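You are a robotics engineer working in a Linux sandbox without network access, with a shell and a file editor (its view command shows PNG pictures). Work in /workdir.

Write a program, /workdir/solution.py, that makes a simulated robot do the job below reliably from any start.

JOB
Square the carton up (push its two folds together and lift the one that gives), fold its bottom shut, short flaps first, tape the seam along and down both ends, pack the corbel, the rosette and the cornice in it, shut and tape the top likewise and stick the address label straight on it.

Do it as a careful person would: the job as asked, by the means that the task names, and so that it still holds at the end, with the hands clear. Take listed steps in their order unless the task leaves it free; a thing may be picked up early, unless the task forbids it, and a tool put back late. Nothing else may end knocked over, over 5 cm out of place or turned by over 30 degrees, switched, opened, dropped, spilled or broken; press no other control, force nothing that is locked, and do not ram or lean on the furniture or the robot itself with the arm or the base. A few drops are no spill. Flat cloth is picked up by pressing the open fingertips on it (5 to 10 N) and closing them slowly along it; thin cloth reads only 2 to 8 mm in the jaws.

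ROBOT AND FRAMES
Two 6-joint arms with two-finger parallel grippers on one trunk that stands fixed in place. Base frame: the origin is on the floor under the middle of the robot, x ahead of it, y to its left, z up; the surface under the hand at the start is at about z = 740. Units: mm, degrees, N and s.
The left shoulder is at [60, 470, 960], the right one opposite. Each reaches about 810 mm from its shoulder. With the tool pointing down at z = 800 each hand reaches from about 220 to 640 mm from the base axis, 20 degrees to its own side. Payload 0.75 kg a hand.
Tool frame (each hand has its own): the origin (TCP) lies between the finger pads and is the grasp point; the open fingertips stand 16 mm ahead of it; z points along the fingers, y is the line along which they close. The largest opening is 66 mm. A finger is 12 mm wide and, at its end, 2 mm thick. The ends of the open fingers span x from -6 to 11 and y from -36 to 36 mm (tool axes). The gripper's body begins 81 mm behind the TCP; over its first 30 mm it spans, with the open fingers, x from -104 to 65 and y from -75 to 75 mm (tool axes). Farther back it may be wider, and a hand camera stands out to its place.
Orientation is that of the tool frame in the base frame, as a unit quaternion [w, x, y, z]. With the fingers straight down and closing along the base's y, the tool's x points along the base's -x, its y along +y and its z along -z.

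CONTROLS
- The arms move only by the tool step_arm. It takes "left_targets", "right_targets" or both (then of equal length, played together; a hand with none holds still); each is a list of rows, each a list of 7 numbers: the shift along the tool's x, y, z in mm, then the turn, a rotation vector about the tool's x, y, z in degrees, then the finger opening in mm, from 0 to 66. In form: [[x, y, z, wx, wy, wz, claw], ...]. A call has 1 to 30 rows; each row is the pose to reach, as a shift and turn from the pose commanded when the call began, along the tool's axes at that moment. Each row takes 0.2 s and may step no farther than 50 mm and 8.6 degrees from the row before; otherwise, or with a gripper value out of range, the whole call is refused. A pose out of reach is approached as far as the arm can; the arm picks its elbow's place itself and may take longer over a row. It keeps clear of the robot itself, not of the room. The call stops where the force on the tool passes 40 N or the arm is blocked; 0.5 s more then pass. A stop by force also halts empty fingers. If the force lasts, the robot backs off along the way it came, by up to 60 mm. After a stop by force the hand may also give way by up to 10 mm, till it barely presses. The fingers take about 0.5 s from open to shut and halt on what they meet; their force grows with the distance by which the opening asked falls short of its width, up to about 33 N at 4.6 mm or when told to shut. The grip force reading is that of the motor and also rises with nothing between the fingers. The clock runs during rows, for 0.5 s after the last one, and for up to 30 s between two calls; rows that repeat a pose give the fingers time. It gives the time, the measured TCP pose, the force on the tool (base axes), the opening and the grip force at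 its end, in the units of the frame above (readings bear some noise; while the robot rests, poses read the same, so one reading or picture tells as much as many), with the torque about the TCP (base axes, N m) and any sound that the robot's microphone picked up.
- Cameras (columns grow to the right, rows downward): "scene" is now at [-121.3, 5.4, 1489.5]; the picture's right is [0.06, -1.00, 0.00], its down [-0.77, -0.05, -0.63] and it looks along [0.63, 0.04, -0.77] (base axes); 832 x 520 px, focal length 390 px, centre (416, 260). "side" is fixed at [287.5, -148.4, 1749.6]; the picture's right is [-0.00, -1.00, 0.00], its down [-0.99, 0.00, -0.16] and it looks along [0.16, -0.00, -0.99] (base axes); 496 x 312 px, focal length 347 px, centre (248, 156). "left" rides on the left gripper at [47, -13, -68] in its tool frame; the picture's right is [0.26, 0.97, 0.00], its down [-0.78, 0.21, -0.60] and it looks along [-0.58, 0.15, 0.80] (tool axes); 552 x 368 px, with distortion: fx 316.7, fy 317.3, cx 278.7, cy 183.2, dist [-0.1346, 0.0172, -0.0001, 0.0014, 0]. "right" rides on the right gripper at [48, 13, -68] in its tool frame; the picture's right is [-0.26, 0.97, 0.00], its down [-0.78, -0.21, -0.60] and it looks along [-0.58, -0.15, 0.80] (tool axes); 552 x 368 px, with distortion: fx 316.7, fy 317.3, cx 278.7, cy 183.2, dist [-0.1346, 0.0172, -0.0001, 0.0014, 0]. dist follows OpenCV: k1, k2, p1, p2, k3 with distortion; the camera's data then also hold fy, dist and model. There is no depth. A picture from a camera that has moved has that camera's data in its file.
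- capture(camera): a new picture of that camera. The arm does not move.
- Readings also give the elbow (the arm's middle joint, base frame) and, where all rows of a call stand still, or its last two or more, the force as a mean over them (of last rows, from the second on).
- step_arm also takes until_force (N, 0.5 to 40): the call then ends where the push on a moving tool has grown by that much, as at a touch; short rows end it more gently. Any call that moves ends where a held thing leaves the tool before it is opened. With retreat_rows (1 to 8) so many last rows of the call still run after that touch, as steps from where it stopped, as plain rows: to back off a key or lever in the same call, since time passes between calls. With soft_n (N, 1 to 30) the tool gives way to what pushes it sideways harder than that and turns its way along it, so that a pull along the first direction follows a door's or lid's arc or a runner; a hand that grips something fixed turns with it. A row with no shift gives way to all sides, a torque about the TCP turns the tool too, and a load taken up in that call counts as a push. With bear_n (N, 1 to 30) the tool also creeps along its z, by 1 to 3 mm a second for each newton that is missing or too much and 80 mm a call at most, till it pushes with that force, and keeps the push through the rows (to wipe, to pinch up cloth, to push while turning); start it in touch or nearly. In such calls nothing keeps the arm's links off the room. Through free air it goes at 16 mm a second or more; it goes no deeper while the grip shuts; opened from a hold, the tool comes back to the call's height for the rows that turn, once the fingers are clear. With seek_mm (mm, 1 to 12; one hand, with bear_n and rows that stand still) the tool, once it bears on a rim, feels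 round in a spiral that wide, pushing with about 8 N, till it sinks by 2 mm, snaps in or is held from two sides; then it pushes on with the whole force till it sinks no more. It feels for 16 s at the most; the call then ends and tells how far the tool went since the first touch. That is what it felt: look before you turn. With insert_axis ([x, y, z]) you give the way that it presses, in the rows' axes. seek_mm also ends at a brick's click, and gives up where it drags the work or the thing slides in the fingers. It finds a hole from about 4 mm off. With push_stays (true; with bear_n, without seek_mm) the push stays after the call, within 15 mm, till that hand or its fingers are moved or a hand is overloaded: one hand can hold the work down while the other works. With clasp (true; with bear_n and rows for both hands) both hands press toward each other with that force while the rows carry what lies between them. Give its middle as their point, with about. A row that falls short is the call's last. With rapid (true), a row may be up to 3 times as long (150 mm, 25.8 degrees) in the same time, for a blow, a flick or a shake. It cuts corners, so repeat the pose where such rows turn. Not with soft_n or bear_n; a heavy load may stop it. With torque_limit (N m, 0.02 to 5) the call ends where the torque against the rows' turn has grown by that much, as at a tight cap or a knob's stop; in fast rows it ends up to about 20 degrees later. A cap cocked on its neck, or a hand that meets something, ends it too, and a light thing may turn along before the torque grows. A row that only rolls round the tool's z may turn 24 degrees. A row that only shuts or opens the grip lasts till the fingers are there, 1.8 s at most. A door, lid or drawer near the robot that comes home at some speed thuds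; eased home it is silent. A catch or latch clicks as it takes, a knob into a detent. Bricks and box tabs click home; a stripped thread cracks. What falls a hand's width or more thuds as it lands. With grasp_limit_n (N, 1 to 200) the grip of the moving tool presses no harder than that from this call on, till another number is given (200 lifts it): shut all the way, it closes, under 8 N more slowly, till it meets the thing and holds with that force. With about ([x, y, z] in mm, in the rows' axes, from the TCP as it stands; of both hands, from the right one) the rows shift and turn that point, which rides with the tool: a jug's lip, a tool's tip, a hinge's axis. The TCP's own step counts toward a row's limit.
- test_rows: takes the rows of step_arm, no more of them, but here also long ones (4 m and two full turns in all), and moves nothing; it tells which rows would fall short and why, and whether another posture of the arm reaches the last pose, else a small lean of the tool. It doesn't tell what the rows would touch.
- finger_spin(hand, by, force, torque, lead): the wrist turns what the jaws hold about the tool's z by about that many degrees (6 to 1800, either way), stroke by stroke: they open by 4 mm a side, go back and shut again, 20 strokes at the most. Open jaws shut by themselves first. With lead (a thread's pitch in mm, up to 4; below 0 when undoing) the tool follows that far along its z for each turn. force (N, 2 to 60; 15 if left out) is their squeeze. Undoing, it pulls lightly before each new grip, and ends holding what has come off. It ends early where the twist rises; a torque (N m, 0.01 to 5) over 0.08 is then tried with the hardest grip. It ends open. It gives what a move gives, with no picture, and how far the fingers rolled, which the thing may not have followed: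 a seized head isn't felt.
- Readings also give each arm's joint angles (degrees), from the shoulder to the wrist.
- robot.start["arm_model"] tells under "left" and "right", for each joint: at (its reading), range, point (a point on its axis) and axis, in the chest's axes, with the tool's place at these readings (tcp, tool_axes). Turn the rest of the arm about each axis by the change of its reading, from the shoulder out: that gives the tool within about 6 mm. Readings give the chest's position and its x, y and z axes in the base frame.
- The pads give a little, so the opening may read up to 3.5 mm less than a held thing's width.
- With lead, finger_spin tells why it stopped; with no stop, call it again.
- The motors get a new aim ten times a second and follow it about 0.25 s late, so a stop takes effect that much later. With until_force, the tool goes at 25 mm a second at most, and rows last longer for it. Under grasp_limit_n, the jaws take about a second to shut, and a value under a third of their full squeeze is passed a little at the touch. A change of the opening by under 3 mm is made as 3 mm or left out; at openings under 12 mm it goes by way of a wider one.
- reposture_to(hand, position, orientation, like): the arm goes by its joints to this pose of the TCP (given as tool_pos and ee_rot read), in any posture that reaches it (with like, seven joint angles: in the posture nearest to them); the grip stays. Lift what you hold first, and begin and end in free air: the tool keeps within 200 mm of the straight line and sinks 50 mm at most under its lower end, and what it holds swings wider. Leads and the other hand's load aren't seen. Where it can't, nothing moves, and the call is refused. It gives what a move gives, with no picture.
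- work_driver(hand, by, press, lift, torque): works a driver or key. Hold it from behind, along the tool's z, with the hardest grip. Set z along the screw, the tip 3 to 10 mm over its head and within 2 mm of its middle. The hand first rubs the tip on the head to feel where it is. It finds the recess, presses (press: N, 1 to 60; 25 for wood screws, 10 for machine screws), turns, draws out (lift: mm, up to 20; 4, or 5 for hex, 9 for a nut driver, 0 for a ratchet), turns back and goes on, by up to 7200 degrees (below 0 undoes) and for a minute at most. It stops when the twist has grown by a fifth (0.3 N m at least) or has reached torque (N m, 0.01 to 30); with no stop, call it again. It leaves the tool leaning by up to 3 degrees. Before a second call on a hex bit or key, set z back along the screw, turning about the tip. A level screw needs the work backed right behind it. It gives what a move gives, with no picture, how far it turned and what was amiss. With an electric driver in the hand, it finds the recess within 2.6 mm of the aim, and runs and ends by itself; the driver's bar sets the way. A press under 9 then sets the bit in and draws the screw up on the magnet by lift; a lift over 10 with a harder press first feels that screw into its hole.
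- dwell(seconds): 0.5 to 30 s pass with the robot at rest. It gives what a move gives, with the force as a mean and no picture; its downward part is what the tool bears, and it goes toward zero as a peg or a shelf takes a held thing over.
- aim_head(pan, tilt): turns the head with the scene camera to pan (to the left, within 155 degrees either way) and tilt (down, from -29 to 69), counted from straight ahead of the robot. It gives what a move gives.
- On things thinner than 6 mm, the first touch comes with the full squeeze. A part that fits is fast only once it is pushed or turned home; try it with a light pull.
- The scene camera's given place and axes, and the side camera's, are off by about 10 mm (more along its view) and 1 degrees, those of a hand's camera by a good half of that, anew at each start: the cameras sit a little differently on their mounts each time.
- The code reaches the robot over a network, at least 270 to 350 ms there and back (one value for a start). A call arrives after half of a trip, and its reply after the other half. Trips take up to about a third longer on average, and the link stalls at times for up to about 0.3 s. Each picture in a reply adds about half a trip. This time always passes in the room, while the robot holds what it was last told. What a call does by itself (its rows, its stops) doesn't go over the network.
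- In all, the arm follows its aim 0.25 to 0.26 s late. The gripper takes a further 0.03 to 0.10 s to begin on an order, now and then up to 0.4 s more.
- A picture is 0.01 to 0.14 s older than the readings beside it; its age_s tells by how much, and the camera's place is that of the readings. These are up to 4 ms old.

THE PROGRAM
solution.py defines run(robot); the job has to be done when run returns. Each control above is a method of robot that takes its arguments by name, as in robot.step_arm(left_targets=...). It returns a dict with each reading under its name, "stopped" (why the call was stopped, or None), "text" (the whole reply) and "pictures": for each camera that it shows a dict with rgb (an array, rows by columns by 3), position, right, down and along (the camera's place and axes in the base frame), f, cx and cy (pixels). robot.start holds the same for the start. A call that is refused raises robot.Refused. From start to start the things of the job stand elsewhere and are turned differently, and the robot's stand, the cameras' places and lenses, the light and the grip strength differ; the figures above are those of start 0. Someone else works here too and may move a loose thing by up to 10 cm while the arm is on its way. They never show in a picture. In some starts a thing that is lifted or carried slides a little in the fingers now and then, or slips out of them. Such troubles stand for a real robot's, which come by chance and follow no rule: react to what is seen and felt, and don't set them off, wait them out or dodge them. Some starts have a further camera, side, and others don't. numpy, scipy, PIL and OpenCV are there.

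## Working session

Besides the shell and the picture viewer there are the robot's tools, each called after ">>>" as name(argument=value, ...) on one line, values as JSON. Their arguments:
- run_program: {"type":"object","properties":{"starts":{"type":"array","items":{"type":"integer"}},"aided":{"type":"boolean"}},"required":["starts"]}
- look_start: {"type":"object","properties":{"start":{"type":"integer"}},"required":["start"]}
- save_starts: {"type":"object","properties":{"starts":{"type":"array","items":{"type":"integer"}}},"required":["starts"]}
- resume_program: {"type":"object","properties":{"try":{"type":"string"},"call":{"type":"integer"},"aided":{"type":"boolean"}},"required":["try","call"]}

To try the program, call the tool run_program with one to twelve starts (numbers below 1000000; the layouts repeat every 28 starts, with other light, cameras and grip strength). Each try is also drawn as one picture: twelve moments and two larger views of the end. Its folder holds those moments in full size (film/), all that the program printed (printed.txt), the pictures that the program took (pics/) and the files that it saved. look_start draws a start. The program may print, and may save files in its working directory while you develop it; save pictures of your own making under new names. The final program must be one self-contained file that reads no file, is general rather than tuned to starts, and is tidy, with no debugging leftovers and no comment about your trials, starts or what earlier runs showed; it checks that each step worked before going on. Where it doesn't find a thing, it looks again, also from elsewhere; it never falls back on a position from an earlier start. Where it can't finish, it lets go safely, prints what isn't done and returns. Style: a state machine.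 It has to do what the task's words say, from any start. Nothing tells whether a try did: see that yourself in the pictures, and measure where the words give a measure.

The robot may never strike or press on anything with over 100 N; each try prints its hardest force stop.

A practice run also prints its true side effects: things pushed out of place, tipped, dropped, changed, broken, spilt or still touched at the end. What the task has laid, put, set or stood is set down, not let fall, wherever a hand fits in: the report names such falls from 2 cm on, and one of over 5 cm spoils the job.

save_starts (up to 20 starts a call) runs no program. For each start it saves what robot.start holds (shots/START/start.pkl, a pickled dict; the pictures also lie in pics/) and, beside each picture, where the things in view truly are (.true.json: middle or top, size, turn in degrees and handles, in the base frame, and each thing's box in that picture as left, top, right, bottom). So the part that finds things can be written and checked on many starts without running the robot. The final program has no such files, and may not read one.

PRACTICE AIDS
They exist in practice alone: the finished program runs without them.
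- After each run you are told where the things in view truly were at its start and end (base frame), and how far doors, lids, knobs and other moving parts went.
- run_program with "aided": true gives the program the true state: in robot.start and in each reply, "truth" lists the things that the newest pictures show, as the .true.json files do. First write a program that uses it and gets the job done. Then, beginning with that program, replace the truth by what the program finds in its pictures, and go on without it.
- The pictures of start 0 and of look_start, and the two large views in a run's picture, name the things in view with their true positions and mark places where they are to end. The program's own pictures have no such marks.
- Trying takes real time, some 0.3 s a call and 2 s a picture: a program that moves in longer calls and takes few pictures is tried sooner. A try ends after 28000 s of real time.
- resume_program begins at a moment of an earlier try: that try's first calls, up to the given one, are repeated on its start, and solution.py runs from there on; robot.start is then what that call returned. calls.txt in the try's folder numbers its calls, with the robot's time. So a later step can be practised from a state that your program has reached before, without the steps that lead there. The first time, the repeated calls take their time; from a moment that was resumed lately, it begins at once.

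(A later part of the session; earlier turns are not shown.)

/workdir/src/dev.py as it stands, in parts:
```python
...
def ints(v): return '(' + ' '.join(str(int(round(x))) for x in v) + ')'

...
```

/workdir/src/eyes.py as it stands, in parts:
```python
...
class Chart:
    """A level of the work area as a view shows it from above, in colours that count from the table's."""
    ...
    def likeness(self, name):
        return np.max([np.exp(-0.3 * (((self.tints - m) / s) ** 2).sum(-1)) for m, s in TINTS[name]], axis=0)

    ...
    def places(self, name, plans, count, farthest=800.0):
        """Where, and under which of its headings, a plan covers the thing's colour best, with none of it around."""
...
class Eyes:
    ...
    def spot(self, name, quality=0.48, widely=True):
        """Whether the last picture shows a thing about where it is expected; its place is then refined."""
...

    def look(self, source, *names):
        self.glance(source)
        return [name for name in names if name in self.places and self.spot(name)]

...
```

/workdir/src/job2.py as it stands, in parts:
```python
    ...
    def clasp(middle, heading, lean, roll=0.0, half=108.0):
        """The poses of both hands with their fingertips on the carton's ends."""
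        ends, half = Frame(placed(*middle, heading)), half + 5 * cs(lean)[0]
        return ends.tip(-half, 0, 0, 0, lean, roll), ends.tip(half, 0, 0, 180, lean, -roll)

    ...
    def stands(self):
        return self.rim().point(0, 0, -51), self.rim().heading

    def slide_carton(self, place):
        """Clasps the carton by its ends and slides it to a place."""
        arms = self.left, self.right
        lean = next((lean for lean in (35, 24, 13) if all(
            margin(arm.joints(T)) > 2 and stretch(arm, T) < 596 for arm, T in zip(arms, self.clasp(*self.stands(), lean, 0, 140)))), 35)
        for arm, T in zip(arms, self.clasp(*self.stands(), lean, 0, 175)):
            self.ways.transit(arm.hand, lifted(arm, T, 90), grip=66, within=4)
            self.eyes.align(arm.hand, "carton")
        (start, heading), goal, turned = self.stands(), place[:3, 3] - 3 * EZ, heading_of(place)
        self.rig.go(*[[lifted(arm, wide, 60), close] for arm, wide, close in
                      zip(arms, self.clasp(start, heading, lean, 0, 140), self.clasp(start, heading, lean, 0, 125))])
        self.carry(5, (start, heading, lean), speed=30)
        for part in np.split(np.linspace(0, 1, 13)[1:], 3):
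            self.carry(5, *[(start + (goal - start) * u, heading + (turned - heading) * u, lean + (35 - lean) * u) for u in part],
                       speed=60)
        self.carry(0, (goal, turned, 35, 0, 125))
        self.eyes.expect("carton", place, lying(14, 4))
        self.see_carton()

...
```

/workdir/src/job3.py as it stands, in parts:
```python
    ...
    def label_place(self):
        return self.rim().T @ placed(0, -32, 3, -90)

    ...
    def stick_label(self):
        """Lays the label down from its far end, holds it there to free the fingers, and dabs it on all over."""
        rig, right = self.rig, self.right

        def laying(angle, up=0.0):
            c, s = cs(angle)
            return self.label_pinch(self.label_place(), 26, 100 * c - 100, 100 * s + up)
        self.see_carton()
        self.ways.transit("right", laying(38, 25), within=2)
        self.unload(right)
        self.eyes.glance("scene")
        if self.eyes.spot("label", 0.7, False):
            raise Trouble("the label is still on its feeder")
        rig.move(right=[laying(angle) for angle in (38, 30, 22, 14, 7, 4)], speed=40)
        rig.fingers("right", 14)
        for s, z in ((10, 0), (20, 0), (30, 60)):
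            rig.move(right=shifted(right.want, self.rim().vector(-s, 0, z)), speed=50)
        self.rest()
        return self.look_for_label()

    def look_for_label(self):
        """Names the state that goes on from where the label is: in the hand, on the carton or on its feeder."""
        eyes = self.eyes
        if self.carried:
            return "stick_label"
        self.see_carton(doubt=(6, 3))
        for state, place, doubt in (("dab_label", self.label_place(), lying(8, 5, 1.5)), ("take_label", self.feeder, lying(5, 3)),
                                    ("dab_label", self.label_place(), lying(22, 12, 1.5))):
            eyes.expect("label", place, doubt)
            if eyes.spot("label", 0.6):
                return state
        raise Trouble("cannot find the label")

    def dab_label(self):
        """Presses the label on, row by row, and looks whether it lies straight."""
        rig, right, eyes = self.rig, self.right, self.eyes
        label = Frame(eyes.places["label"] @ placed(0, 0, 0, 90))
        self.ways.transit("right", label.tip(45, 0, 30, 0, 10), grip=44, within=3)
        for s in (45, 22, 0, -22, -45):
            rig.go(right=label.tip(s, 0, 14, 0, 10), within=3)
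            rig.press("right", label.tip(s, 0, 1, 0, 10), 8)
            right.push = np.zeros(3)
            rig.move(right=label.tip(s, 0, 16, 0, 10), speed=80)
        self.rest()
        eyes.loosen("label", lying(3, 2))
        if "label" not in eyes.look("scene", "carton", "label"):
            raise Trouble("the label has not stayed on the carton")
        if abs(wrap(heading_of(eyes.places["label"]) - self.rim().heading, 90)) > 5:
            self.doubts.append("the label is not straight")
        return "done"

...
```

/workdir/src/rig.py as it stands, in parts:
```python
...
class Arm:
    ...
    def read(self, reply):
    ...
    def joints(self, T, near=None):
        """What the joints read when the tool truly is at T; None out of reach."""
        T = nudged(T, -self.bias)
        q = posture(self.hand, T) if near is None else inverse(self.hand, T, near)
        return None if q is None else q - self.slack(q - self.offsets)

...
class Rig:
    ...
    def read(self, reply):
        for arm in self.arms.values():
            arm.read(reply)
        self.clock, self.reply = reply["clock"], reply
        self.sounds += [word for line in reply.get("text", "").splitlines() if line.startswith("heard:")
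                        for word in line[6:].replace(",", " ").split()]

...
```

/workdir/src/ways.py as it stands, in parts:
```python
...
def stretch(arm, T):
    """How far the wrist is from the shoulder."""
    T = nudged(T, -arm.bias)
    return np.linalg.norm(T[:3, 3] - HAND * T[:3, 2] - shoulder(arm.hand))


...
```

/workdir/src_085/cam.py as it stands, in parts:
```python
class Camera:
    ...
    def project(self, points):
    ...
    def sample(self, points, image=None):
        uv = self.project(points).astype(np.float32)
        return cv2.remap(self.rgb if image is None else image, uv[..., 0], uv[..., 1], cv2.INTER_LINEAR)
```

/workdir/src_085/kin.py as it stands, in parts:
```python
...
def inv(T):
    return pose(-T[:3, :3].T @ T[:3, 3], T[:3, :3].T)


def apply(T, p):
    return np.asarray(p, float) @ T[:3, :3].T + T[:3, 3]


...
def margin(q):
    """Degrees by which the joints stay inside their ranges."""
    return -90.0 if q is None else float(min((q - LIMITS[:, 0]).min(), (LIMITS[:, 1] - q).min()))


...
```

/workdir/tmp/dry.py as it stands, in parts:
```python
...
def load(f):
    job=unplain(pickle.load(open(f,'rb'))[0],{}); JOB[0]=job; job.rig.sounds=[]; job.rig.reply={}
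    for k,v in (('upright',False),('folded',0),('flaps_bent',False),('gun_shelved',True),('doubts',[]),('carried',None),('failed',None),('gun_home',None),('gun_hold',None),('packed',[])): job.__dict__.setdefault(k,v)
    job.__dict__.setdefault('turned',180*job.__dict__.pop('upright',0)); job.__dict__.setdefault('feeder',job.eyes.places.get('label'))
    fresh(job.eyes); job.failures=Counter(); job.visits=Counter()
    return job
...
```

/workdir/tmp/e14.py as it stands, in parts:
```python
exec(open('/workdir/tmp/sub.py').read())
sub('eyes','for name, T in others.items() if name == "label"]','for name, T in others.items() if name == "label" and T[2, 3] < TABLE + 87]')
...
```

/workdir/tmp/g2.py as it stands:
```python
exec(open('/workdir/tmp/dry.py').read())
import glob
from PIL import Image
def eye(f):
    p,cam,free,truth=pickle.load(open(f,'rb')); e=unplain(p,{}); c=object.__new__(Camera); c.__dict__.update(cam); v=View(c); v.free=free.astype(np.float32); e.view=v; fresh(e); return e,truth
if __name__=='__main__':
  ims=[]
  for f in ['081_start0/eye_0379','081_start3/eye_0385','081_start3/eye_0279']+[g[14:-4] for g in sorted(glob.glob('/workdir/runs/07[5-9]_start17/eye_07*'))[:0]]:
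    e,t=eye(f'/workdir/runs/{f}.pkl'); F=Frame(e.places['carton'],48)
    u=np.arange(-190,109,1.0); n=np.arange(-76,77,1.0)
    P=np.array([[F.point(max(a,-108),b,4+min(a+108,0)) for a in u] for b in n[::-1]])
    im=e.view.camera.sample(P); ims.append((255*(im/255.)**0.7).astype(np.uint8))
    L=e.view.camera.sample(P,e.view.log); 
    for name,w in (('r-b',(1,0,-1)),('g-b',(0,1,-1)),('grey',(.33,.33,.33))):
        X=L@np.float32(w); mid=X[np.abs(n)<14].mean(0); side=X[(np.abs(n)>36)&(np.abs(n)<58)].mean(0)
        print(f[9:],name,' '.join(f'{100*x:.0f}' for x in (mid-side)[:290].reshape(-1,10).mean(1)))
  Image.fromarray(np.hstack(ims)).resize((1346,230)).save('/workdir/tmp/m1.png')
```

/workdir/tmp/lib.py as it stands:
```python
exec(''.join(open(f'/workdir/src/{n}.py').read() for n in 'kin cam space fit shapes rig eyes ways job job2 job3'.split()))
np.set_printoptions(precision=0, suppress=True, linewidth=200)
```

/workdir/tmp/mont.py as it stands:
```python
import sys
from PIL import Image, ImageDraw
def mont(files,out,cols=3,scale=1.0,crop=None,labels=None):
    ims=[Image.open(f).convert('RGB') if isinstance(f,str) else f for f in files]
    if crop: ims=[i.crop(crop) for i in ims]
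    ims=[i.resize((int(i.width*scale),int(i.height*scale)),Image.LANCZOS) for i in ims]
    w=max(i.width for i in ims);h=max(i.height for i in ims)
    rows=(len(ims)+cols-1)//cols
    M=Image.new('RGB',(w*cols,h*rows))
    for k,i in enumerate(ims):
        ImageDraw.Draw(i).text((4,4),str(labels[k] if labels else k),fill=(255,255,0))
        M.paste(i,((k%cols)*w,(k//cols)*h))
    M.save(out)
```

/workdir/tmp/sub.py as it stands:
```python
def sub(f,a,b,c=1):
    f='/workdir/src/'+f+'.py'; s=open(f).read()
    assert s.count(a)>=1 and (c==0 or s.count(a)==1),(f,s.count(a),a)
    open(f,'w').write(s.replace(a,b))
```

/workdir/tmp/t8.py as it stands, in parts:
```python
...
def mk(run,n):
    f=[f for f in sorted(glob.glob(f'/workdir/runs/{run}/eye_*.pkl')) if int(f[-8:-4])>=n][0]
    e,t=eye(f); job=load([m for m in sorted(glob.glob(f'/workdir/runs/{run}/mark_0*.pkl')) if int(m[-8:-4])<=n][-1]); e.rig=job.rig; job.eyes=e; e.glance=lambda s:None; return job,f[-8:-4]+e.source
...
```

```bash
cd /workdir; cat src/rig.py src/ways.py; cat tmp/t8.py; cat tmp/w10.py
```

```text
SAG = vec(0.0, 1.8, 1.2, 2.5, 1.8, 0.0)
FRICTION = vec(0.12, 0.55, 0.55, 0.25, 0.3, 0.2)
FLEX = vec(0.0, 0.0, 0.6, 5.2, 2.4, 0.0)
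STIFFNESS = np.radians(vec(75.0, 130.0, 160.0, 30.0, 60.0, 20.0))


class Trouble(Exception):
    """A step did not work."""


class Arm:
    """One arm: where it is meant to be, what it was told, where it reads, and how its joints give."""

    def __init__(self, hand):
        self.hand = hand
        self.play, self.run, self.nudge = np.zeros(6), np.zeros(6), np.zeros(6)
        self.give = np.c_[SAG, FRICTION, np.zeros((6, 2))]
        self.doubt = np.array([np.diag([(0.3 * s) ** 2, (0.5 * f) ** 2, (0.4 * s) ** 2, 0.04])
                               for s, f in zip(SAG, FRICTION)])
        self.grip, self.load, self.push, self.point = 66.0, 0.0, np.zeros(3), np.zeros(3)
        self.offsets, self.bias, self.cargo = np.zeros(6), np.zeros(6), np.zeros((0, 3))
        self.reading = self.at = self.told = self.want = self.q = self.q_want = None
        self.force = self.moment = self.opening = self.squeeze = None

    def read(self, reply):
        h = self.hand
        self.reading = pose(reply[h + "_tool_pos"], from_quat(reply[h + "_ee_rot"]))
        self.q = np.delete(np.array(reply[h + "_joint angles"], float), 2)
        q = inverse(h, self.reading, self.q)
        if q is not None and np.abs(q - self.q).max() < 1.0:
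            self.q = q
        self.at = self.pose_at(self.q) @ inv(forward(h, self.q)[0]) @ self.reading
        self.force, self.moment = np.array(reply[h + "_ft_force"]), np.array(reply[h + "_moment"])
        self.opening, self.squeeze = reply[h + "_opening"], reply[h + "_grasp_force"]

    def correct(self, offsets, bias):
        """Takes a new estimate of how far the joints are off their readings, and the tool beyond that."""
        before = self.pose_at(self.q), self.pose_at(self.q_want)
        self.offsets, self.bias = offsets, bias
        self.at = self.pose_at(self.q) @ inv(before[0]) @ self.at
        self.want = self.pose_at(self.q_want) @ inv(before[1]) @ self.want

    def slack(self, q):
        """By how much the joints' true angles differ from their readings."""
        return self.offsets - FLEX * jacobian(self.hand, q)[2]

    def pose_at(self, q):
        """The true pose of the tool when the joints read q."""
        return nudged(forward(self.hand, q + self.slack(q))[0], self.bias)

    def joints(self, T, near=None):
        """What the joints read when the tool truly is at T; None out of reach."""
        T = nudged(T, -self.bias)
        q = posture(self.hand, T) if near is None else inverse(self.hand, T, near)
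        return None if q is None else q - self.slack(q - self.offsets)

    def follow(self, path, q):
        """The least margin from the joints' limits and from a straight wrist along a path, and the angles on it."""
        least, angles = 180.0, [q]
        for T in path:
            q = None if q is None else self.joints(T, q)
            if q is None or np.abs(q - angles[-1]).max() > 60 or q[4] * angles[-1][4] < 0:
                return -90.0, angles
            least = min(least, margin(q), abs(q[4]) - 10.0)
            angles.append(q)
        return least, angles

    def rest_here(self, told=None):
        self.told, self.want, self.q_want = self.reading if told is None else told, self.at, self.q.copy()
        self.play[:] = self.run[:] = 0
        self.keep_order()
        self.doubt[:, 3, 3] += (FRICTION + 0.1) ** 2

    def terms(self, q):
        lever = -jacobian(self.hand, q)[2]
        return np.c_[lever, -self.play, lever * self.load, np.ones(6)]

    def lead(self, q):
        """By how much each joint's command has to differ from its angle."""
        return self.push @ jacobian(self.hand, q, self.point)[:3] / STIFFNESS - (self.terms(q) * self.give).sum(1)

    def keep_order(self, change=0.0):
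        q = inverse(self.hand, self.told, self.q_want)
        if q is not None:
            self.nudge = np.clip(q + change - self.q_want - self.lead(self.q_want), -3, 3)

    def check(self, path):
        q = self.q_want
        for T in path:
            q = self.joints(T, q)
            if margin(q) < 0:
                raise Trouble(f"the {self.hand} hand cannot reach {np.round(tip_of(T))}")

    def order(self, T):
        """The command that makes the soft joints come to rest at T."""
        q = self.joints(T, self.q_want)
        dq = q - self.q_want
        self.play = np.clip(self.play + dq / 0.2, -1, 1)
        self.run = np.where(dq * self.run >= 0, self.run + dq, dq)
        self.nudge *= math.exp(-np.abs(dq[:3]).max() / 1.5 - np.abs(dq[3:]).max() / 4.0)
        self.want, self.q_want = T, q
        return forward(self.hand, q + self.lead(q) + self.nudge)[0]

    def learn(self):
        """After a move through free air: a Kalman step on each joint's sag and friction."""
        q = inverse(self.hand, self.told, self.q)
        if q is None:
            return
        for j, x in enumerate(self.terms(self.q_want)):
            if abs(self.run[j]) > 1.0:
                P = self.doubt[j]
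                P[3, 3] += 0.01
                gain = P @ x / (x @ P @ x + (0.03 if j < 3 else 0.1))
                self.give[j] += gain * np.clip(self.q[j] - q[j] - x @ self.give[j], -1.5, 1.5)
                P -= np.outer(gain, x @ P)
        self.give[:, 1] = np.clip(self.give[:, 1], 0.3 * FRICTION, 2.5 * FRICTION)
        self.run[:] = 0
        self.keep_order()

    def bound(self):
        """At rest in free air no joint lies farther than its friction from where its load puts it; the rest is sag."""
        q = inverse(self.hand, self.told, self.q)
        if q is not None:
            off, band = self.q - q - np.delete(self.terms(self.q_want) * self.give, 1, 1).sum(1), self.give[:, 1] + 0.1
            self.give[:, 3] += np.clip(off - np.clip(off, -band, band), -1.5, 1.5)
            self.keep_order()

    def trim(self):
        """Changes the command by the distance between the wanted and the read pose."""
        error = self.q_want - self.q
        error[np.abs(error) < 0.08] = 0
        play = np.where((error * self.play > 0.5 * np.abs(error)) | (error == 0), self.play, 0.7 * np.sign(error))
        change = 0.9 * error + self.give[:, 1] * (play - self.play)
        self.play = play
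        self.keep_order(change)


class Rig:
    """Moves both arms along paths of base-frame poses."""

    def __init__(self, robot):
        self.robot = robot
        self.left, self.right = Arm("left"), Arm("right")
        self.arms = {"left": self.left, "right": self.right}
        self.clock, self.reply, self.sounds = 0.0, None, []
        self.read(robot.start)
        for arm in self.arms.values():
            arm.rest_here()

    def read(self, reply):
        for arm in self.arms.values():
            arm.read(reply)
        self.clock, self.reply = reply["clock"], reply
        self.sounds += [word for line in reply.get("text", "").splitlines() if line.startswith("heard:")
                        for word in line[6:].replace(",", " ").split()]

    def other(self, hand):
        return self.right if hand == "left" else self.left

    def look(self, camera):
        return Camera(self.robot.capture(camera=camera)["pictures"][camera])

    def wait(self, seconds):
        self.read(self.robot.dwell(seconds=seconds))

    def move(self, left=None, right=None, speed=150.0, grips=None, hold=0, may_stop=False, **options):
        """Runs through the poses given for each hand (lists of equal length). If it may stop, it tells why it did."""
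        paths = {h: [p] if isinstance(p, np.ndarray) else list(p)
                 for h, p in (("left", left), ("right", right)) if p is not None}
        for h, g in (grips or {}).items():
            self.arms[h].grip = g
        step, twist = min(speed * 0.2, 36.0), min(max(speed * 0.045, 2.0), 6.0)
        rows = {h: [] for h in paths}
        for k in range(max(len(p) for p in paths.values())):
            legs = {h: (p[min(k, len(p)) - 1] if k else self.arms[h].want, p[min(k, len(p) - 1)])
                    for h, p in paths.items()}
            n = max(1, math.ceil(max(max(d / step, a / twist) for d, a in (gap(*leg) for leg in legs.values()))))
            for h, leg in legs.items():
                rows[h] += [blend(*leg, (i + 1) / n) for i in range(n)]
        for h in rows:
            self.arms[h].check(rows[h])
            rows[h] += rows[h][-1:] * hold
        count, hitches = len(next(iter(rows.values()))), 0
        while count:
            wants, done = {h: arm.want for h, arm in self.arms.items()}, math.ceil(count / math.ceil(count / 28))
            stop = self.send({h: r[:done] for h, r in rows.items()}, options)
            if stop and self.harmless(stop) and hitches < 2 and not may_stop:
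                done = int(np.argmin([sum(sum(gap(r[k], self.arms[h].at)) for h, r in rows.items()) for k in range(done)]))
                rows, hitches = {h: rows.get(h, [wants[h]] * count) for h in SIDE}, hitches + 1
            elif stop and may_stop:
                return stop
            elif stop:
                raise Trouble(f"a move was stopped ({stop.split(';')[0]})")
            rows, count = {h: r[done:] for h, r in rows.items()}, count - done
        return None

    def harmless(self, stop):
        """Whether a stop only tells of a row that fell short, or of a pinch that eased in a hand that carries nothing."""
        return stop == "out of reach" or "left the tool" in stop and not any(
            arm.load for h, arm in self.arms.items() if h + " hand" in stop)

    def send(self, rows, options):
        orders = {h: [self.arms[h].order(T) for T in r] for h, r in rows.items()}
        jumps = [gap(self.arms[h].told, o[0]) for h, o in orders.items()]
        extra = math.ceil(max(max(d / 48.0, a / 8.3) for d, a in jumps)) - 1
        targets = {}
        for h, o in orders.items():
            arm = self.arms[h]
            o[:0] = [blend(arm.told, o[0], (i + 1) / (extra + 1)) for i in range(extra)]
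            steps = [inv(arm.told) @ T for T in o]
            targets[h + "_targets"] = [[*D[:3, 3].tolist(), *rotvec(D[:3, :3]).tolist(), float(arm.grip)] for D in steps]
        self.read(self.robot.step_arm(**targets, **options))
        stop = self.reply["stopped"]
        for h, o in orders.items():
            arm = self.arms[h]
            if h + " hand out of reach" in self.reply["text"]:
                stop = stop or "out of reach"
                arm.rest_here(forward(h, arm.q + arm.lead(arm.q))[0])
            elif not self.reply["stopped"]:
                arm.told = o[-1]
            elif stop and "row's line" in self.reply["text"]:
                line = [blend(A, B, s) for A, B in zip([arm.told] + o, o) for s in np.linspace(0, 1, 6)]
                arm.rest_here(min(line, key=lambda T: np.dot(gap(T, arm.reading), (1.0, 0.5))))
            else:
                arm.rest_here()
        if stop and "now the measured one" in self.reply["text"]:
            for arm in self.arms.values():
                arm.rest_here()
        return stop

    def settle(self, *hands, within=1.5, rounds=3):
        """Trims the commands till the hands read where they are meant to be."""
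        for _ in range(rounds):
            off = [h for h in hands if np.dot(gap(self.arms[h].at, self.arms[h].want), (1.0, 1.0)) > within + 0.5]
            if not off:
                return
            for h in off:
                self.arms[h].trim()
            self.send({h: [self.arms[h].want] * 2 for h in off}, {})

    def go(self, left=None, right=None, within=1.5, **options):
        """A move through free air that ends where it is meant to."""
        self.move(left, right, **options)
        hands = [h for h, p in (("left", left), ("right", right)) if p is not None]
        for h in hands:
            self.arms[h].learn()
        self.settle(*hands, within=within)

    def touch(self, hand, T, push, reach=12.0):
        """Goes to T and on along the push till the tool stops following; then it bears there with that push."""
        arm, way = self.arms[hand], unit(push)
        arm.push = np.asarray(push, float)
        for beyond in np.arange(0.0, reach + 0.1, 3.0):
            if self.move(**{hand: shifted(T, beyond * way)}, speed=40, hold=1, may_stop=True):
                return True
            lag = (arm.want[:3, 3] - arm.at[:3, 3]) @ way
            if lag > 1.5:
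                play = arm.play.copy()
                arm.order(shifted(arm.want, -lag * way))
                arm.play = play
                self.move(**{hand: arm.want}, may_stop=True)
                return True
        return False

    def press(self, hand, T, force):
        """Feels for the surface under the fingertips at about T, and bears down on it."""
        arm = self.arms[hand]
        self.touch(hand, raised(T, 3), -6 * EZ, 15)
        for push in (force, 0.75 * force, 0.5 * force):
            arm.push = -push * EZ
            if not self.move(**{hand: arm.want}, hold=1, may_stop=True):
                return

    def drag(self, paths, force):
        """Bears down at the first pose of each hand's path and slides along the rest, following the surface."""
        for hand, path in paths.items():
            self.press(hand, path[0], force)
        for k in range(0, len(path) - 1, 4):
            legs = {h: [raised(T, self.arms[h].at[2, 3] - p[k][2, 3]) for T in p[k + 1:k + 5]] for h, p in paths.items()}
            for h, leg in legs.items():
                self.arms[h].push = force * (0.3 * unit((leg[-1] - paths[h][k])[:3, 3] * (1, 1, 0) + 1e-6) - EZ)
            if self.move(**legs, speed=50, may_stop=True):
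                force *= 0.75
        for hand in paths:
            self.arms[hand].push = np.zeros(3)

    def fingers(self, hand, opening, **options):
        self.arms[hand].grip = opening
        self.read(self.robot.step_arm(**{hand + "_targets": [[0.0] * 6 + [float(opening)]] * 2}, **options))
        stop, wants = self.reply["stopped"], (self.left.want, self.right.want)
        if stop and "now the measured one" in self.reply["text"]:
            for arm in self.arms.values():
                arm.rest_here()
            if self.harmless(stop):
                self.move(*wants, hold=1)
        return self.arms[hand].opening


REST = {"left": tip((330, 400, 1030), aim(-10, 10)), "right": tip((330, -490, 1030), aim(0, 10))}


def by_joints(arm, start, end):
    """The path on which the joints turn evenly from one posture to another."""
    n = math.ceil(np.abs((end - start) * vec(2, 2, 1.5, 1, 1, 1)).max() / 5.01 + 1e-6)
    return [arm.pose_at(start + (end - start) * s) for s in np.linspace(0, 1, n + 1)[1:]]


def around(hand, A, B):
    """The two level paths round the shoulder on which the tool turns about the vertical, and little else."""
    S, M = shoulder(hand), B[:3, :3] @ A[:3, :3].T
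    yaw = math.degrees(math.atan2(M[1, 0] - M[0, 1], M[0, 0] + M[1, 1]))
    rest = rotvec(turn(EZ, -yaw) @ M)
    ends = [vec(np.hypot(*(T[:2, 3] - S[:2])), bearing(hand, T[:3, 3]), T[2, 3]) for T in (A, B)]
    for yaw in (yaw, yaw - math.copysign(360, yaw)):
        path, steps = [], max(gap(A, B)[0] / 28, abs(yaw) / 5.8, np.linalg.norm(rest) / 5.8, 1)
        for u in np.linspace(0, 1, math.ceil(steps) + 1)[1:]:
            r, a, z = ends[0] * (1 - u) + ends[1] * u
            path.append(pose(vec(*(S[:2] + r * vec(*cs(a))), z), turn(EZ, yaw * u) @ from_rotvec(rest * u) @ A[:3, :3]))
        yield path


def stretch(arm, T):
    """How far the wrist is from the shoulder."""
    T = nudged(T, -arm.bias)
    return np.linalg.norm(T[:3, 3] - HAND * T[:3, 2] - shoulder(arm.hand))


def elbow_room(hand, q):
    """How much farther the elbow may go outward before it comes near a side wall."""
    return 590 - abs(forward(hand, q)[1][2][1])


def at_ease(arm, T, spare=6.0):
    """Whether the arm reaches T with its wrist bent down and with so many degrees to spare."""
    if stretch(arm, T) > 602 - 2 * spare:
        return False
    q = arm.joints(T)
    return margin(q) > spare and q[4] > 10 + 1.3 * spare and elbow_room(arm.hand, q) > 20


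def easiest(arm, point):
    """The fingertips at a point, leaning away from the shoulder no more than the arm's length asks."""
    for lean in range(12, 50):
        T = tip(point, aim(bearing(arm.hand, point), lean))
        if stretch(arm, T) < 575 + 0.3 * lean:
            return T
    raise Trouble(f"the {arm.hand} hand cannot reach {np.round(point)}")


def lifted(arm, T, height):
    """A pose raised, and drawn toward the shoulder where the arm would else be too short."""
    T = raised(T, height)
    wrist = T[:3, 3] - HAND * T[:3, 2] - shoulder(arm.hand)
    over = math.hypot(*wrist[:2]) - math.sqrt(max(580 ** 2 - wrist[2] ** 2, 1))
    return shifted(T, -max(over, 0) * unit(wrist * (1, 1, 0))) if height > 0 else T


class Ways:
    """Takes a hand through free air, round the room, the things that the eyes know of and the other arm."""

    def __init__(self, rig, eyes):
        self.rig, self.eyes, self.edge, self.back = rig, eyes, 190.0, 655.0

    def obstacles(self, hand, but=None):
        room = [block((self.edge, 1100), (-800, 1100), (500, TABLE)), block((-200, -90), (-70, 70), (800, 1600)),
                block((self.back, 1100), (-320, 1100), (TABLE, TABLE + 340)), block((-200, 1100), (-900, -700), (0, 2000)),
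                block((self.edge + 90, 1100), (270, 1100), (TABLE, TABLE + 70))]
        return room + self.eyes.blockers(but) + (arm_solids(self.rig.other(hand), 0.0) if hand else [])

    def room(self, hand, poses, opening, solids, fingers=True):
        """The distance of the hand and what it holds from the solids at each pose."""
        points = np.vstack([BODY, fingers_at(opening), self.rig.arms[hand].cargo]) if fingers else BODY
        return clearance(np.array([apply(T, points) for T in poses]), solids)

    def routes(self, arm, T, end):
        """Paths from where the arm is to the posture end at T, the low ones first."""
        hand, heights = arm.hand, [tip_of(P)[2] for P in (arm.want, T)]
        level = max(heights) - np.array(heights)
        uneven = sorted(itertools.product((0, 60, 130), repeat=2), key=sum)
        for lifts in [level, level + 45, uneven[0], level + 90, level + 150, level + 220] + uneven[1:]:
            A, B = (lifted(arm, P, lift) for P, lift in zip((arm.want, T), lifts))
            up, down = dense([arm.want, A], 28), dense([T, B], 28)
            (m0, rise), (m1, fall) = arm.follow(up, arm.q_want), arm.follow(down, end)
            if min(m0, m1) > 0:
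                for path in around(hand, A, B):
                    least, angles = arm.follow(path, rise[-1])
                    if least > 2 and np.abs(angles[-1] - fall[-1]).max() < 1:
                        yield up + path + down[-2::-1] + [T]
                yield up + by_joints(arm, rise[-1], fall[-1]) + down[-2::-1] + [T]

    def plan(self, arm, T, opening):
        """The lowest way to T that is free; None if there is none."""
        hand, solids, best, way = arm.hand, self.obstacles(arm.hand), -29.0, None
        for path in self.routes(arm, T, arm.joints(T)):
            path = [arm.want] + path
            elbow = [elbow_room(hand, q) + 15 for q in arm.follow(path[1:], arm.q_want)[1]]
            room = np.minimum(self.room(hand, path, opening, solids), np.resize(elbow, len(path)))
            run = np.cumsum([0] + [np.dot(gap(A, B), (1, 2)) for A, B in zip(path, path[1:])])
            spare = (room - np.minimum(32, np.minimum(room[0] + 0.15 * run, room[-1] + 0.15 * (run[-1] - run)))).min()
            if spare > best + 3:
                best, way = spare, path[1:]
            if best > -8:
                break
        return way

    def transit(self, hand, T, grip=None, speed=170.0, within=1.5):
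        """Goes to T; if there is no free way straight there, by way of the hand's resting place."""
        arm = self.rig.arms[hand]
        self.eyes.relax(hand)
        if margin(arm.joints(T)) < 0:
            raise Trouble(f"the {hand} hand cannot reach {np.round(tip_of(T))}")
        grip = arm.grip if grip is None else grip
        way = self.plan(arm, T, max(arm.opening, grip))
        if way is None and min(gap(REST[hand], P)[0] for P in (T, arm.want)) > 30:
            self.transit(hand, REST[hand], within=8)
            way = self.plan(arm, T, max(arm.opening, grip))
        if way is None:
            raise Trouble(f"there is no free way for the {hand} hand")
        self.rig.go(**{hand: way}, speed=speed, within=within, grips={hand: max(grip, arm.grip)})
        arm.grip = grip
exec(open('/workdir/tmp/g4.py').read())
import time
exec(open('/workdir/tmp/lib.py').read())   # undo the stubs
def mk(run,n):
    f=[f for f in sorted(glob.glob(f'/workdir/runs/{run}/eye_*.pkl')) if int(f[-8:-4])>=n][0]
    e,t=eye(f); job=load([m for m in sorted(glob.glob(f'/workdir/runs/{run}/mark_0*.pkl')) if int(m[-8:-4])<=n][-1]); e.rig=job.rig; job.eyes=e; e.glance=lambda s:None; return job,f[-8:-4]+e.source
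def tell(job,fn):
    t0=time.time()
    try: r=fn()
    except Trouble as x: r=x
    P=job.eyes.places.get('carton',np.eye(4)); return f'{r} turned {job.turned} folded {job.folded} {ints(P[:3,3])} h{heading_of(P):.0f} {time.time()-t0:.0f}s'
for run,n in 0*(('085_start38',381),('085_start38',396),('085_start38',365),('085_start29',382),('085_start29',352),('085_start35',385)):
    job,f=mk(run,n); print(run,f,tell(job,job.which_way_up))
job,f=mk('085_start32',560); job.failed='fold_top'; print(f,job.folded,tell(job,job.size_up))
for k in (28,29,30,31,34,35,37):
    L=[l.split() for l in open(f'/workdir/runs/085_start{k}/log.txt') if l.startswith('==')]
    n1=int([l for l in L if l[3]=='stick_label'][0][1]); n2=int([l for l in L if l[3]=='dab_label'][0][1]); n0=int([l for l in L if l[3]=='take_label'][0][1])
    job,f=mk(f'085_start{k}',n1); feeder=job.eyes.places['label']; q=[job.eyes.fit('label').quality]
    job,f=mk(f'085_start{k}',n2); job.feeder=feeder; job.eyes.expect('label',feeder,lying(5,3)); F=job.eyes.fit("label"); q+=[F.quality,F.count]
    r=tell(job,job.look_for_label); print(k,[f"{x:.2f}" for x in q],r,f"{wrap(heading_of(job.eyes.places['label']) - job.rim().heading, 90):.1f}", ints(job.rim().local(job.eyes.places['label'][:3,3])))
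from w8 import *
import time
Rig.read=lambda *a:None
def synth(k, base='/workdir/runs/080_start0/mark_0013.pkl'):
    job=load(base); T=truth(k)
    for h in SIDE: job.eyes.errors[h]=np.zeros(6); job.rig.arms[h].correct(np.zeros(6),np.zeros(6))
    job.ways.edge={0:240,15:240,23:240,26:240,27:240,1:290,8:290,14:290,22:340}.get(k,190); job.ways.back=job.ways.edge+465
    for n in ITEMS:
        t=T.get(n)
        if t: job.eyes.places[n]=placed(*t['centre'][:2],740,t['yaw']); job.ways.back=max(job.ways.back,t['centre'][0]+70)
        else: job.eyes.places[n]=placed(*SLOT[n],DECK,90)
    t=T.get('carton')
    if t: job.eyes.places['carton']=placed(*(vec(*t['centre'][:2])+75*vec(*cs(t['yaw']))),740,t['yaw']+90)
    else: job.eyes.places['carton']=placed(job.ways.edge+200,-215,740,0)
    t=T['address label']; job.eyes.places['label']=placed(*t['centre'][:2],815,t['yaw'])
    t=T.get('red tape gun')
    job.eyes.places['gun']=job.gun_home=pose(vec(*t['centre'][:2],769),turn(EZ,t['yaw']))@pose(vec(140.5,-49.5,0)) if t else placed(713,-528,769,14) if k==22 else placed(job.ways.edge+348,-565,769,2)
    return job
def take(self,name,g):
    print('  take',name,g.hand,'sh',g.shift,'a',g.askew,'l',g.lean,'t',g.tilt,end=';') if self.state=='clear_table' and (g.cost>3) else 0; return _take(self,name,g)
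_take=Job.take; Job.take=take
_dn=Job.shove
def dn(self,name): print('  SHOVE',name,end=';'); return _dn(self,name)
Job.shove=dn
if __name__=='__main__':
  for k in map(int,sys.argv[2:]) if len(sys.argv)>2 else range(28):
    t=time.time(); print('###',k,end=' '); job=synth(k); VERB[0]=int(os.environ.get('V',0)); run(job,sys.argv[1]); print(f'{time.time()-t:.0f}s')
```

```bash
cd /workdir/tmp; cat g4.py; cat sub.py; for k in 28 29 30 31 34 35 37; do grep -E " label (ok|NO)" ../runs/085_start$k/log.txt | awk '{printf "%s:%s:%s:%s ", $1,$2,$5,$6}'; echo; done
```

```text
__name__='x'; exec(open('/workdir/tmp/g2.py').read())
from PIL import ImageDraw
from mont import mont
def draw(e,shape,Ts,cols):
    im=Image.fromarray((255*(e.view.camera.rgb/255.)**0.7).astype(np.uint8)); d=ImageDraw.Draw(im)
    for T,c in zip(Ts,cols):
        for p in Outline(e.view.camera,shape,T).pixels: d.rectangle([p[0],p[1],p[0]+1,p[1]+1],fill=c)
    return im.rotate(180) if e.source!='scene' else im
def sub(f,a,b,c=1):
    f='/workdir/src/'+f+'.py'; s=open(f).read()
    assert s.count(a)>=1 and (c==0 or s.count(a)==1),(f,s.count(a),a)
    open(f,'w').write(s.replace(a,b))
4:s:q0.95:n54 6:l:q0.69:n46 9:r:q0.98:n28 11:s:q0.96:n55 99:s:q0.96:n55 122:s:q0.96:n55 144:s:q0.96:n55 861:r:q0.98:n83 864:r:q0.95:n120 886:s:q0.96:n72 
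4:s:q0.85:n46 6:l:q0.94:n65 9:r:q0.95:n24 11:s:q0.87:n47 90:s:q0.88:n47 114:s:q0.88:n48 681:r:q0.96:n180 684:r:q0.96:n185 704:s:q0.96:n72 
4:s:q0.85:n48 7:l:q0.91:n63 10:r:q0.00:n0 12:s:q0.86:n49 73:s:q0.87:n50 95:s:q0.88:n50 792:r:q0.97:n91 797:r:q0.97:n100 820:s:q0.96:n72 
4:s:q0.91:n46 6:l:q0.94:n65 9:r:q0.99:n51 11:s:q0.91:n46 104:s:q0.92:n47 130:s:q0.92:n47 150:s:q0.92:n47 718:r:q0.97:n172 721:r:q0.96:n159 743:s:q0.96:n60 
4:s:q0.98:n44 6:l:q0.94:n68 9:r:q0.98:n24 11:s:q0.98:n44 88:s:q0.98:n44 108:s:q0.98:n44 129:s:q0.98:n44 675:r:q0.97:n142 679:r:q0.97:n112 698:s:q0.97:n53 
4:s:q0.95:n43 7:l:q0.87:n70 10:r:q0.99:n23 12:s:q0.97:n43 74:s:q0.97:n44 93:s:q0.97:n44 695:r:q0.98:n141 700:r:q0.96:n210 719:s:q0.81:n48 
4:s:q0.97:n41 6:l:q0.89:n62 9:r:q0.96:n26 11:s:q0.97:n41 75:s:q0.96:n40 99:s:q0.96:n41 119:s:q0.97:n41 647:r:q0.97:n181 651:r:q0.97:n211 671:s:q0.93:n50 
```

```bash
cd /workdir/tmp; cat > t9.py <<'E'
exec(open('/workdir/tmp/t8.py').read().split("for run,n in 0*")[0])
ims=[]
for k in (28,29,30,31,34,35,37):
    L=[l.split() for l in open(f'/workdir/runs/085_start{k}/log.txt') if l.startswith('==')]
    n1=int([l for l in L if l[3]=='stick_label'][0][1]); n2=int([l for l in L if l[3]=='dab_label'][0][1]); n0=int([l for l in L if l[3]=='take_label'][0][1])
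    job,f=mk(f'085_start{k}',n1); feeder=job.eyes.places['label']; row=[]
    for n in (11,n1,n2):
        fs=[f for f in sorted(glob.glob(f'/workdir/runs/085_start{k}/eye_*.pkl')) if int(f[-8:-4])>=n]
        for f in fs:
            e,t=eye(f)
            if e.source=='scene': break
        cam=e.view.camera
        def pale(T):
            pts=np.array([[apply(T,(x,y,0)) for x in (-28,-14,0,14,28) for y in (-45,-25,-10,10,25,45)]])
            return cam.sample(pts,e.view.log).mean(1)[0].round(2), cam.sample(pts,e.view.free).mean()
        row.append(pale(feeder))
        if n==n1: row.append(pale(job.label_place()))
        if n==n2: row.append(pale(job.label_place()))
        u,v=cam.project(feeder[None,:3,3])[0][:2] if hasattr(cam,'project') else (0,0)
        ims.append(Image.fromarray(cam.rgb).crop((int(u)-40,int(v)-40,int(u)+40,int(v)+40)).resize((160,160)))
    print(k,*[f'{a} {b:.1f} |' for a,b in row])
M=Image.new('RGB',(160*7,480))
for i,im in enumerate(ims): M.paste(im,(160*(i//3),160*(i%3)))
M.save('m.png')
E
cat ../src/cam.py | head -40; python3 t9.py
```

```text
class Camera:
    """A picture with the place and the lens of its camera."""

    def __init__(self, shot):
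        self.rgb = np.ascontiguousarray(shot["rgb"])
        axes = np.array([shot["right"], shot["down"], shot["along"]], float).T
        self.T = pose(shot["position"], Rotation.from_matrix(axes).as_matrix())
        self.f = vec(shot["f"], shot.get("fy", shot["f"]))
        self.c = vec(shot["cx"], shot["cy"])
        self.dist = np.array(shot.get("dist", np.zeros(5)), float)

    def project(self, points):
        p = apply(inv(self.T), points)
        n = p[..., :2] / np.maximum(p[..., 2:], 1e-3)
        k1, k2, p1, p2, k3 = self.dist
        x, y = n[..., 0], n[..., 1]
        r2 = np.minimum(x * x + y * y, 3.0)
        radial = 1 + r2 * (k1 + r2 * (k2 + r2 * k3))
        u = x * radial + 2 * p1 * x * y + p2 * (r2 + 2 * x * x)
        v = y * radial + p1 * (r2 + 2 * y * y) + 2 * p2 * x * y
        return np.stack([u, v], -1) * self.f + self.c - 0.5

    def rays(self, pixels):
        K = np.array([[self.f[0], 0, self.c[0]], [0, self.f[1], self.c[1]], [0, 0, 1]])
        n = cv2.undistortPoints(np.asarray(pixels, float).reshape(-1, 1, 2) + 0.5, K, self.dist)[:, 0]
        return np.c_[n, np.ones(len(n))] @ self.T[:3, :3].T

    def on_level(self, pixels, z):
        d = self.rays(pixels)
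        return self.T[:3, 3] + d * ((z - self.T[2, 3]) / d[:, 2])[:, None]

    def sample(self, points, image=None):
        uv = self.project(points).astype(np.float32)
        return cv2.remap(self.rgb if image is None else image, uv[..., 0], uv[..., 1], cv2.INTER_LINEAR)
28 [5. 5. 5.] 1.0 | [4. 4. 4.] 0.5 | [5. 5. 5.] 1.0 | [4. 4. 4.] 1.0 | [5. 5. 5.] 1.0 |
29 [6. 6. 5.] 1.0 | [4. 4. 4.] 0.4 | [5. 5. 5.] 1.0 | [4. 4. 4.] 1.0 | [5. 5. 5.] 1.0 |
30 [5. 5. 5.] 1.0 | [4. 4. 4.] 0.1 | [5. 5. 4.] 1.0 | [4. 4. 4.] 1.0 | [6. 5. 5.] 1.0 |
31 [6. 6. 5.] 1.0 | [4. 4. 4.] 0.3 | [5. 5. 5.] 1.0 | [4. 4. 4.] 1.0 | [6. 6. 6.] 1.0 |
34 [5. 5. 5.] 1.0 | [4. 4. 4.] 0.6 | [5. 5. 4.] 1.0 | [4. 4. 4.] 1.0 | [5. 5. 5.] 1.0 |
35 [5. 5. 5.] 1.0 | [4. 4. 4.] 0.0 | [5. 5. 5.] 1.0 | [4. 4. 4.] 1.0 | [5. 5. 5.] 1.0 |
37 [5. 5. 5.] 1.0 | [4. 4. 4.] 0.1 | [5. 5. 5.] 1.0 | [4. 4. 4.] 1.0 | [6. 6. 6.] 1.0 |
```

View /workdir/tmp/m.png

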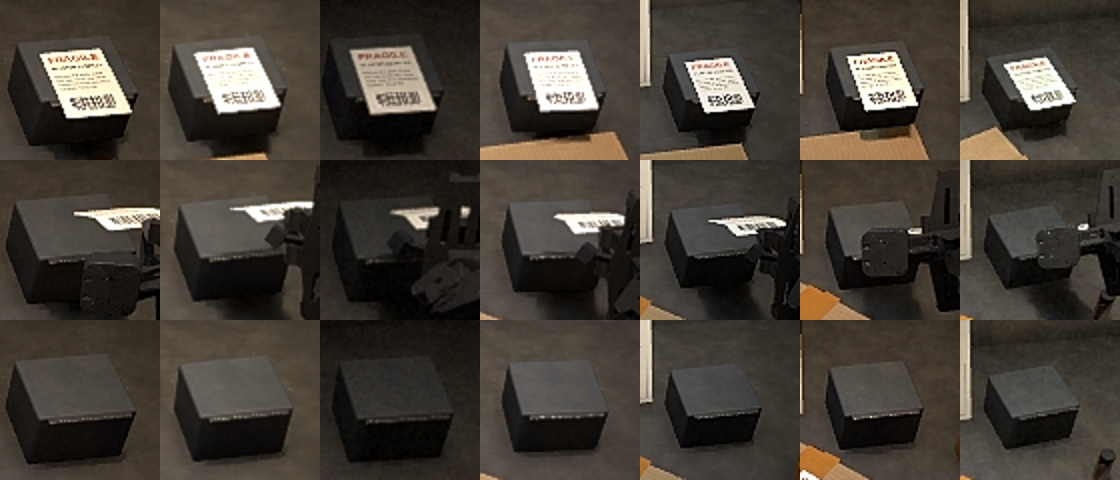

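```bash
cd /workdir/tmp; cat > e15.py <<'E'
exec(open('/workdir/tmp/sub.py').read())
sub('eyes','''    def look(self, source, *names):
''','''    def colour_fits(self, name, half):
        """Whether the last picture shows a flat thing's colour within half a width and length of its middle."""
        chart = Chart(self.view, self.places[name][2, 3], [])
        inside = chart.seen & (np.abs(apply(inv(self.places[name]), chart.points)[..., :2]) < half).all(-1)
        return inside.any() and chart.likeness(name)[inside].mean() > 0.35

    def look(self, source, *names):
''')
E
python3 e15.py; cat > t9.py <<'E'
exec(open('/workdir/tmp/t8.py').read().split("for run,n in 0*")[0])
def val(e,T):
    chart = Chart(e.view, T[2, 3], [])
    inside = chart.seen & (np.abs(apply(inv(T), chart.points)[..., :2]) < (30,48)).all(-1)
    return f"{chart.likeness('label')[inside].mean():.2f}"+ints(100*chart.tints[inside].mean(0)) if inside.any() else '-'
for k in (28,29,30,31,34,35,37):
    L=[l.split() for l in open(f'/workdir/runs/085_start{k}/log.txt') if l.startswith('==')]
    n1=int([l for l in L if l[3]=='stick_label'][0][1]); n2=int([l for l in L if l[3]=='dab_label'][0][1]); n0=int([l for l in L if l[3]=='take_label'][0][1])
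    job,f=mk(f'085_start{k}',n1); feeder=job.eyes.places['label']; row=[]
    on=load(sorted(glob.glob(f'/workdir/runs/085_start{k}/mark_0*.pkl'))[-1]).eyes.places['label']
    for n in (11,n1,n2):
        for f in [f for f in sorted(glob.glob(f'/workdir/runs/085_start{k}/eye_*.pkl')) if int(f[-8:-4])>=n]:
            e,t=eye(f)
            if e.source=='scene': break
        row.append('F'+val(e,feeder))
        if n>11: row.append('C'+val(e,on))
    print(k,*row)
E
python3 t9.py
```

```text
28 F0.73(74 5 21) F0.09(-16 6 14) C0.25(35 21 38) F0.05(-42 7 14) C0.87(83 0 2)
29 F0.90(92 6 14) F0.15(-11 8 16) C0.16(31 25 39) F0.13(-20 9 16) C0.91(85 2 3)
30 F0.78(55 4 12) F0.02(-45 -1 3) C0.19(33 24 44) F0.01(-67 0 4) C0.85(90 -1 0)
31 F0.95(93 3 9) F0.20(-1 5 9) C0.19(41 25 43) F0.15(-18 6 9) C0.92(92 1 4)
34 F0.90(86 6 10) F0.23(-5 2 6) C0.21(37 23 41) F0.11(-31 2 6) C0.83(85 1 1)
35 F0.87(74 1 11) F- C0.23(31 21 34) F0.07(-40 4 8) C0.80(77 -1 -1)
37 F0.90(76 4 14) F0.08(-16 3 10) C0.19(46 25 46) F0.06(-42 4 13) C0.97(83 2 6)
```

```bash
cd /workdir/tmp; cat > e16.py <<'E'
exec(open('/workdir/tmp/sub.py').read())
sub('eyes','''    def colour_fits(self, name, half):
        """Whether the last picture shows a flat thing's colour within half a width and length of its middle."""
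        chart = Chart(self.view, self.places[name][2, 3], [])
        inside = chart.seen & (np.abs(apply(inv(self.places[name]), chart.points)[..., :2]) < half).all(-1)
        return inside.any() and chart.likeness(name)[inside].mean() > 0.35
''','''    def label_shows(self):
        """Whether the last picture shows the label's colour where it is taken to be."""
        place = self.places["label"]
        chart = Chart(self.view, place[2, 3], [])
        inside = chart.seen & (np.abs(apply(inv(place), chart.points)[..., :2]) < (30, 48)).all(-1)
        return inside.any() and chart.likeness("label")[inside].mean() > 0.45
''')
sub('job3','''        if self.eyes.spot("label", 0.7, False):
''','''        if self.eyes.label_shows() and self.eyes.spot("label", 0.7, False):
''')
sub('job3','''            if eyes.spot("label", 0.6):
''','''            if eyes.spot("label", 0.6) and eyes.label_shows():
''')
sub('job3','''        if "label" not in eyes.look("scene", "carton", "label"):
''','''        if "label" not in eyes.look("scene", "carton", "label") or not eyes.label_shows():
''')
sub('job2','''        lean = next((lean for lean in (35, 24, 13) if all(
            margin(arm.joints(T)) > 2 and stretch(arm, T) < 596 for arm, T in zip(arms, self.clasp(*self.stands(), lean, 0, 140)))), 35)
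''','''        lean = next((lean for limit in (596, 603) for lean in (35, 24, 13, 0) if all(
            margin(arm.joints(T)) > 2 and stretch(arm, T) < limit for arm, T in zip(arms, self.clasp(*self.stands(), lean, 0, 140)))), 35)
''')
E
python3 e16.py; cat lib.py | head -20; cat w8.py | head -40; cat dry.py
```

```text
exec(''.join(open(f'/workdir/src/{n}.py').read() for n in 'kin cam space fit shapes rig eyes ways job job2 job3'.split()))
np.set_printoptions(precision=0, suppress=True, linewidth=200)
exec(open('/workdir/tmp/dry.py').read())
import json,glob
def truth(k):
    T={}
    for f in glob.glob(f'/workdir/shots/{k}/pics/*.true.json'):
        for t in json.load(open(f))['things']: T[t['name']]=t
    return T
if __name__=='__main__':
  for k in range(28):
    T=truth(k); s=''
    for n in ('carton','red tape gun','address label'):
        t=T.get(n); s+= ' '+n[:3]+('-' if not t else ints(t['centre'][:2]+[t['yaw']]))
    for n in ITEMS:
        t=T.get(n)
        if not t: s+=f' {n}-'; continue
        r=min(np.hypot(*(vec(*t['centre'])-shoulder(h))[:2]) for h in SIDE)
        if r>625: s+=f" | {n}{ints(t['centre'][:2]+[t['yaw']])} r{r:.0f}"
    print(k,s)
"""Kinematic dry run: exec this, then job=load(mark) or job=synth(...); run(job, state, until)."""
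import pickle, traceback, sys, os
exec(open('/workdir/tmp/lib.py').read())
_s=open('/workdir/src/dev.py').read(); exec(_s[_s.index('def plain('):_s.index('def mark(')])
def ints(v): return '(' + ' '.join(str(int(round(x))) for x in v) + ')'
def DEV_gun(*a): pass
def DEV(*a,**k): pass
VERB=[1]; WORST={}
def here(): return ' '.join(f'{f.name}:{f.lineno}' for f in traceback.extract_stack() if f.filename=='<string>' and hasattr(Job,f.name) and f.name!='step')
def send(self, rows, options):
    info=[]
    for h,r in rows.items():
        a=self.arms[h]; st=0; q4=999; mg=999
        for T in r:
            a.order(T); st=max(st,stretch(a,T)); q4=min(q4,a.q_want[4]); mg=min(mg,margin(a.q_want))
        a.reading=forward(h,a.q_want)[0]; a.at=a.want if not(a.push@JOB[0].rim().vector(1,0,0)<-4.9 and a.load==3 and apply(inv(JOB[0].rim().T)@a.want,a.point)[2]>10) else shifted(a.want,JOB[0].rim().vector(-25,0,0)); a.at=raised(a.at,-12) if a.load==3 and a.push[2]<-4 and apply(inv(JOB[0].rim().T)@a.want,a.point)[0]<-112 else a.at; a.at=shifted(a.at,15*EY) if JOB[0].state=='square_up' and h=='right' and a.push[1]>6.5 else a.at; a.q=a.q_want.copy(); a.told=a.reading; a.opening=a.grip if a.grip else (a.opening if a.load else 0)
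        info.append((h,r,st,q4,mg))
    for h,r,st,q4,mg in info:
        a=self.arms[h]; pts=np.vstack([BODY,fingers_at(a.grip),a.cargo])
        o=clearance(np.array([apply(T,pts) for T in (r if len(rows)==1 else r[-1:])]),arm_solids(self.other(h),0.0)).min()
        c=clearance(np.array([apply(T,BODY) for T in r]),JOB[0].eyes.blockers()+[block((JOB[0].ways.edge,1100),(-800,800),(500,TABLE))]).min()
        bad=st>597 or q4<10 or mg<2.5 or o<5 or c<-3
        if VERB[0]>1 or bad and VERB[0]: print('  ','!' if bad else ' ',h[0],len(r),'tip',ints(tip_of(a.want)),f'st{st:.0f} q4 {q4:.0f} m{mg:.0f} other{o:.0f} body{c:.0f}',here())
    self.clock+=0.2*len(r)+0.9; self.sounds+=['rip']; self.reply={'stopped':None,'text':''}
Rig.send=send
def fingers(self,hand,opening,**k):
    a=self.arms[hand]; a.grip=opening; a.opening=opening or (46.5 if JOB[0].state in ('pack','clear_table') else WIDE[0] if JOB[0].state in ('tape','recover') else 3); return a.opening
WIDE=[24]
Rig.fingers=fingers; Rig.wait=lambda *a:None
def touch(self,hand,T,push,reach=12): self.arms[hand].push=np.asarray(push,float); self.move(**{hand:T}); return True
Rig.touch=touch
Eyes.glance=lambda self,s:None; Eyes.spot=lambda *a,**k:True
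JOB=[None]
Rig.settle=lambda *a,**k:None
def fresh(e):
    if 'left joints' in e.errors: return
    n=Eyes(e.rig); k=slice(0,6); n.P[k,k]=e.P[k,k]; n.errors['scene']=e.errors['scene']; e.P,e.slot,e.errors=n.P,n.slot,n.errors
    for a in e.rig.arms.values(): a.offsets=np.zeros(6)
def load(f):
    job=unplain(pickle.load(open(f,'rb'))[0],{}); JOB[0]=job; job.rig.sounds=[]; job.rig.reply={}
    for k,v in (('upright',False),('folded',0),('flaps_bent',False),('gun_shelved',True),('doubts',[]),('carried',None),('failed',None),('gun_home',None),('gun_hold',None),('packed',[])): job.__dict__.setdefault(k,v)
    job.__dict__.setdefault('turned',180*job.__dict__.pop('upright',0)); job.__dict__.setdefault('feeder',job.eyes.places.get('label'))
    fresh(job.eyes); job.failures=Counter(); job.visits=Counter()
    return job
def run(job,until=None,most=30):
    for _ in range(most):
        if job.state in (None,until) or not hasattr(job,job.state): break
        t=job.rig.clock; s=job.state
        try: job.state=getattr(job,job.state)()
        except Trouble as e: print('TROUBLE',e,[f'{f.name}:{f.lineno}' for f in traceback.extract_tb(e.__traceback__)[1:]]); return False
        if VERB[0]>1: print('==',s,f'{job.rig.clock-t:.0f}s')
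    return True

TT=Job.tape_tint; Job.tape_tint=lambda self,spots: np.ones(len(spots))
```

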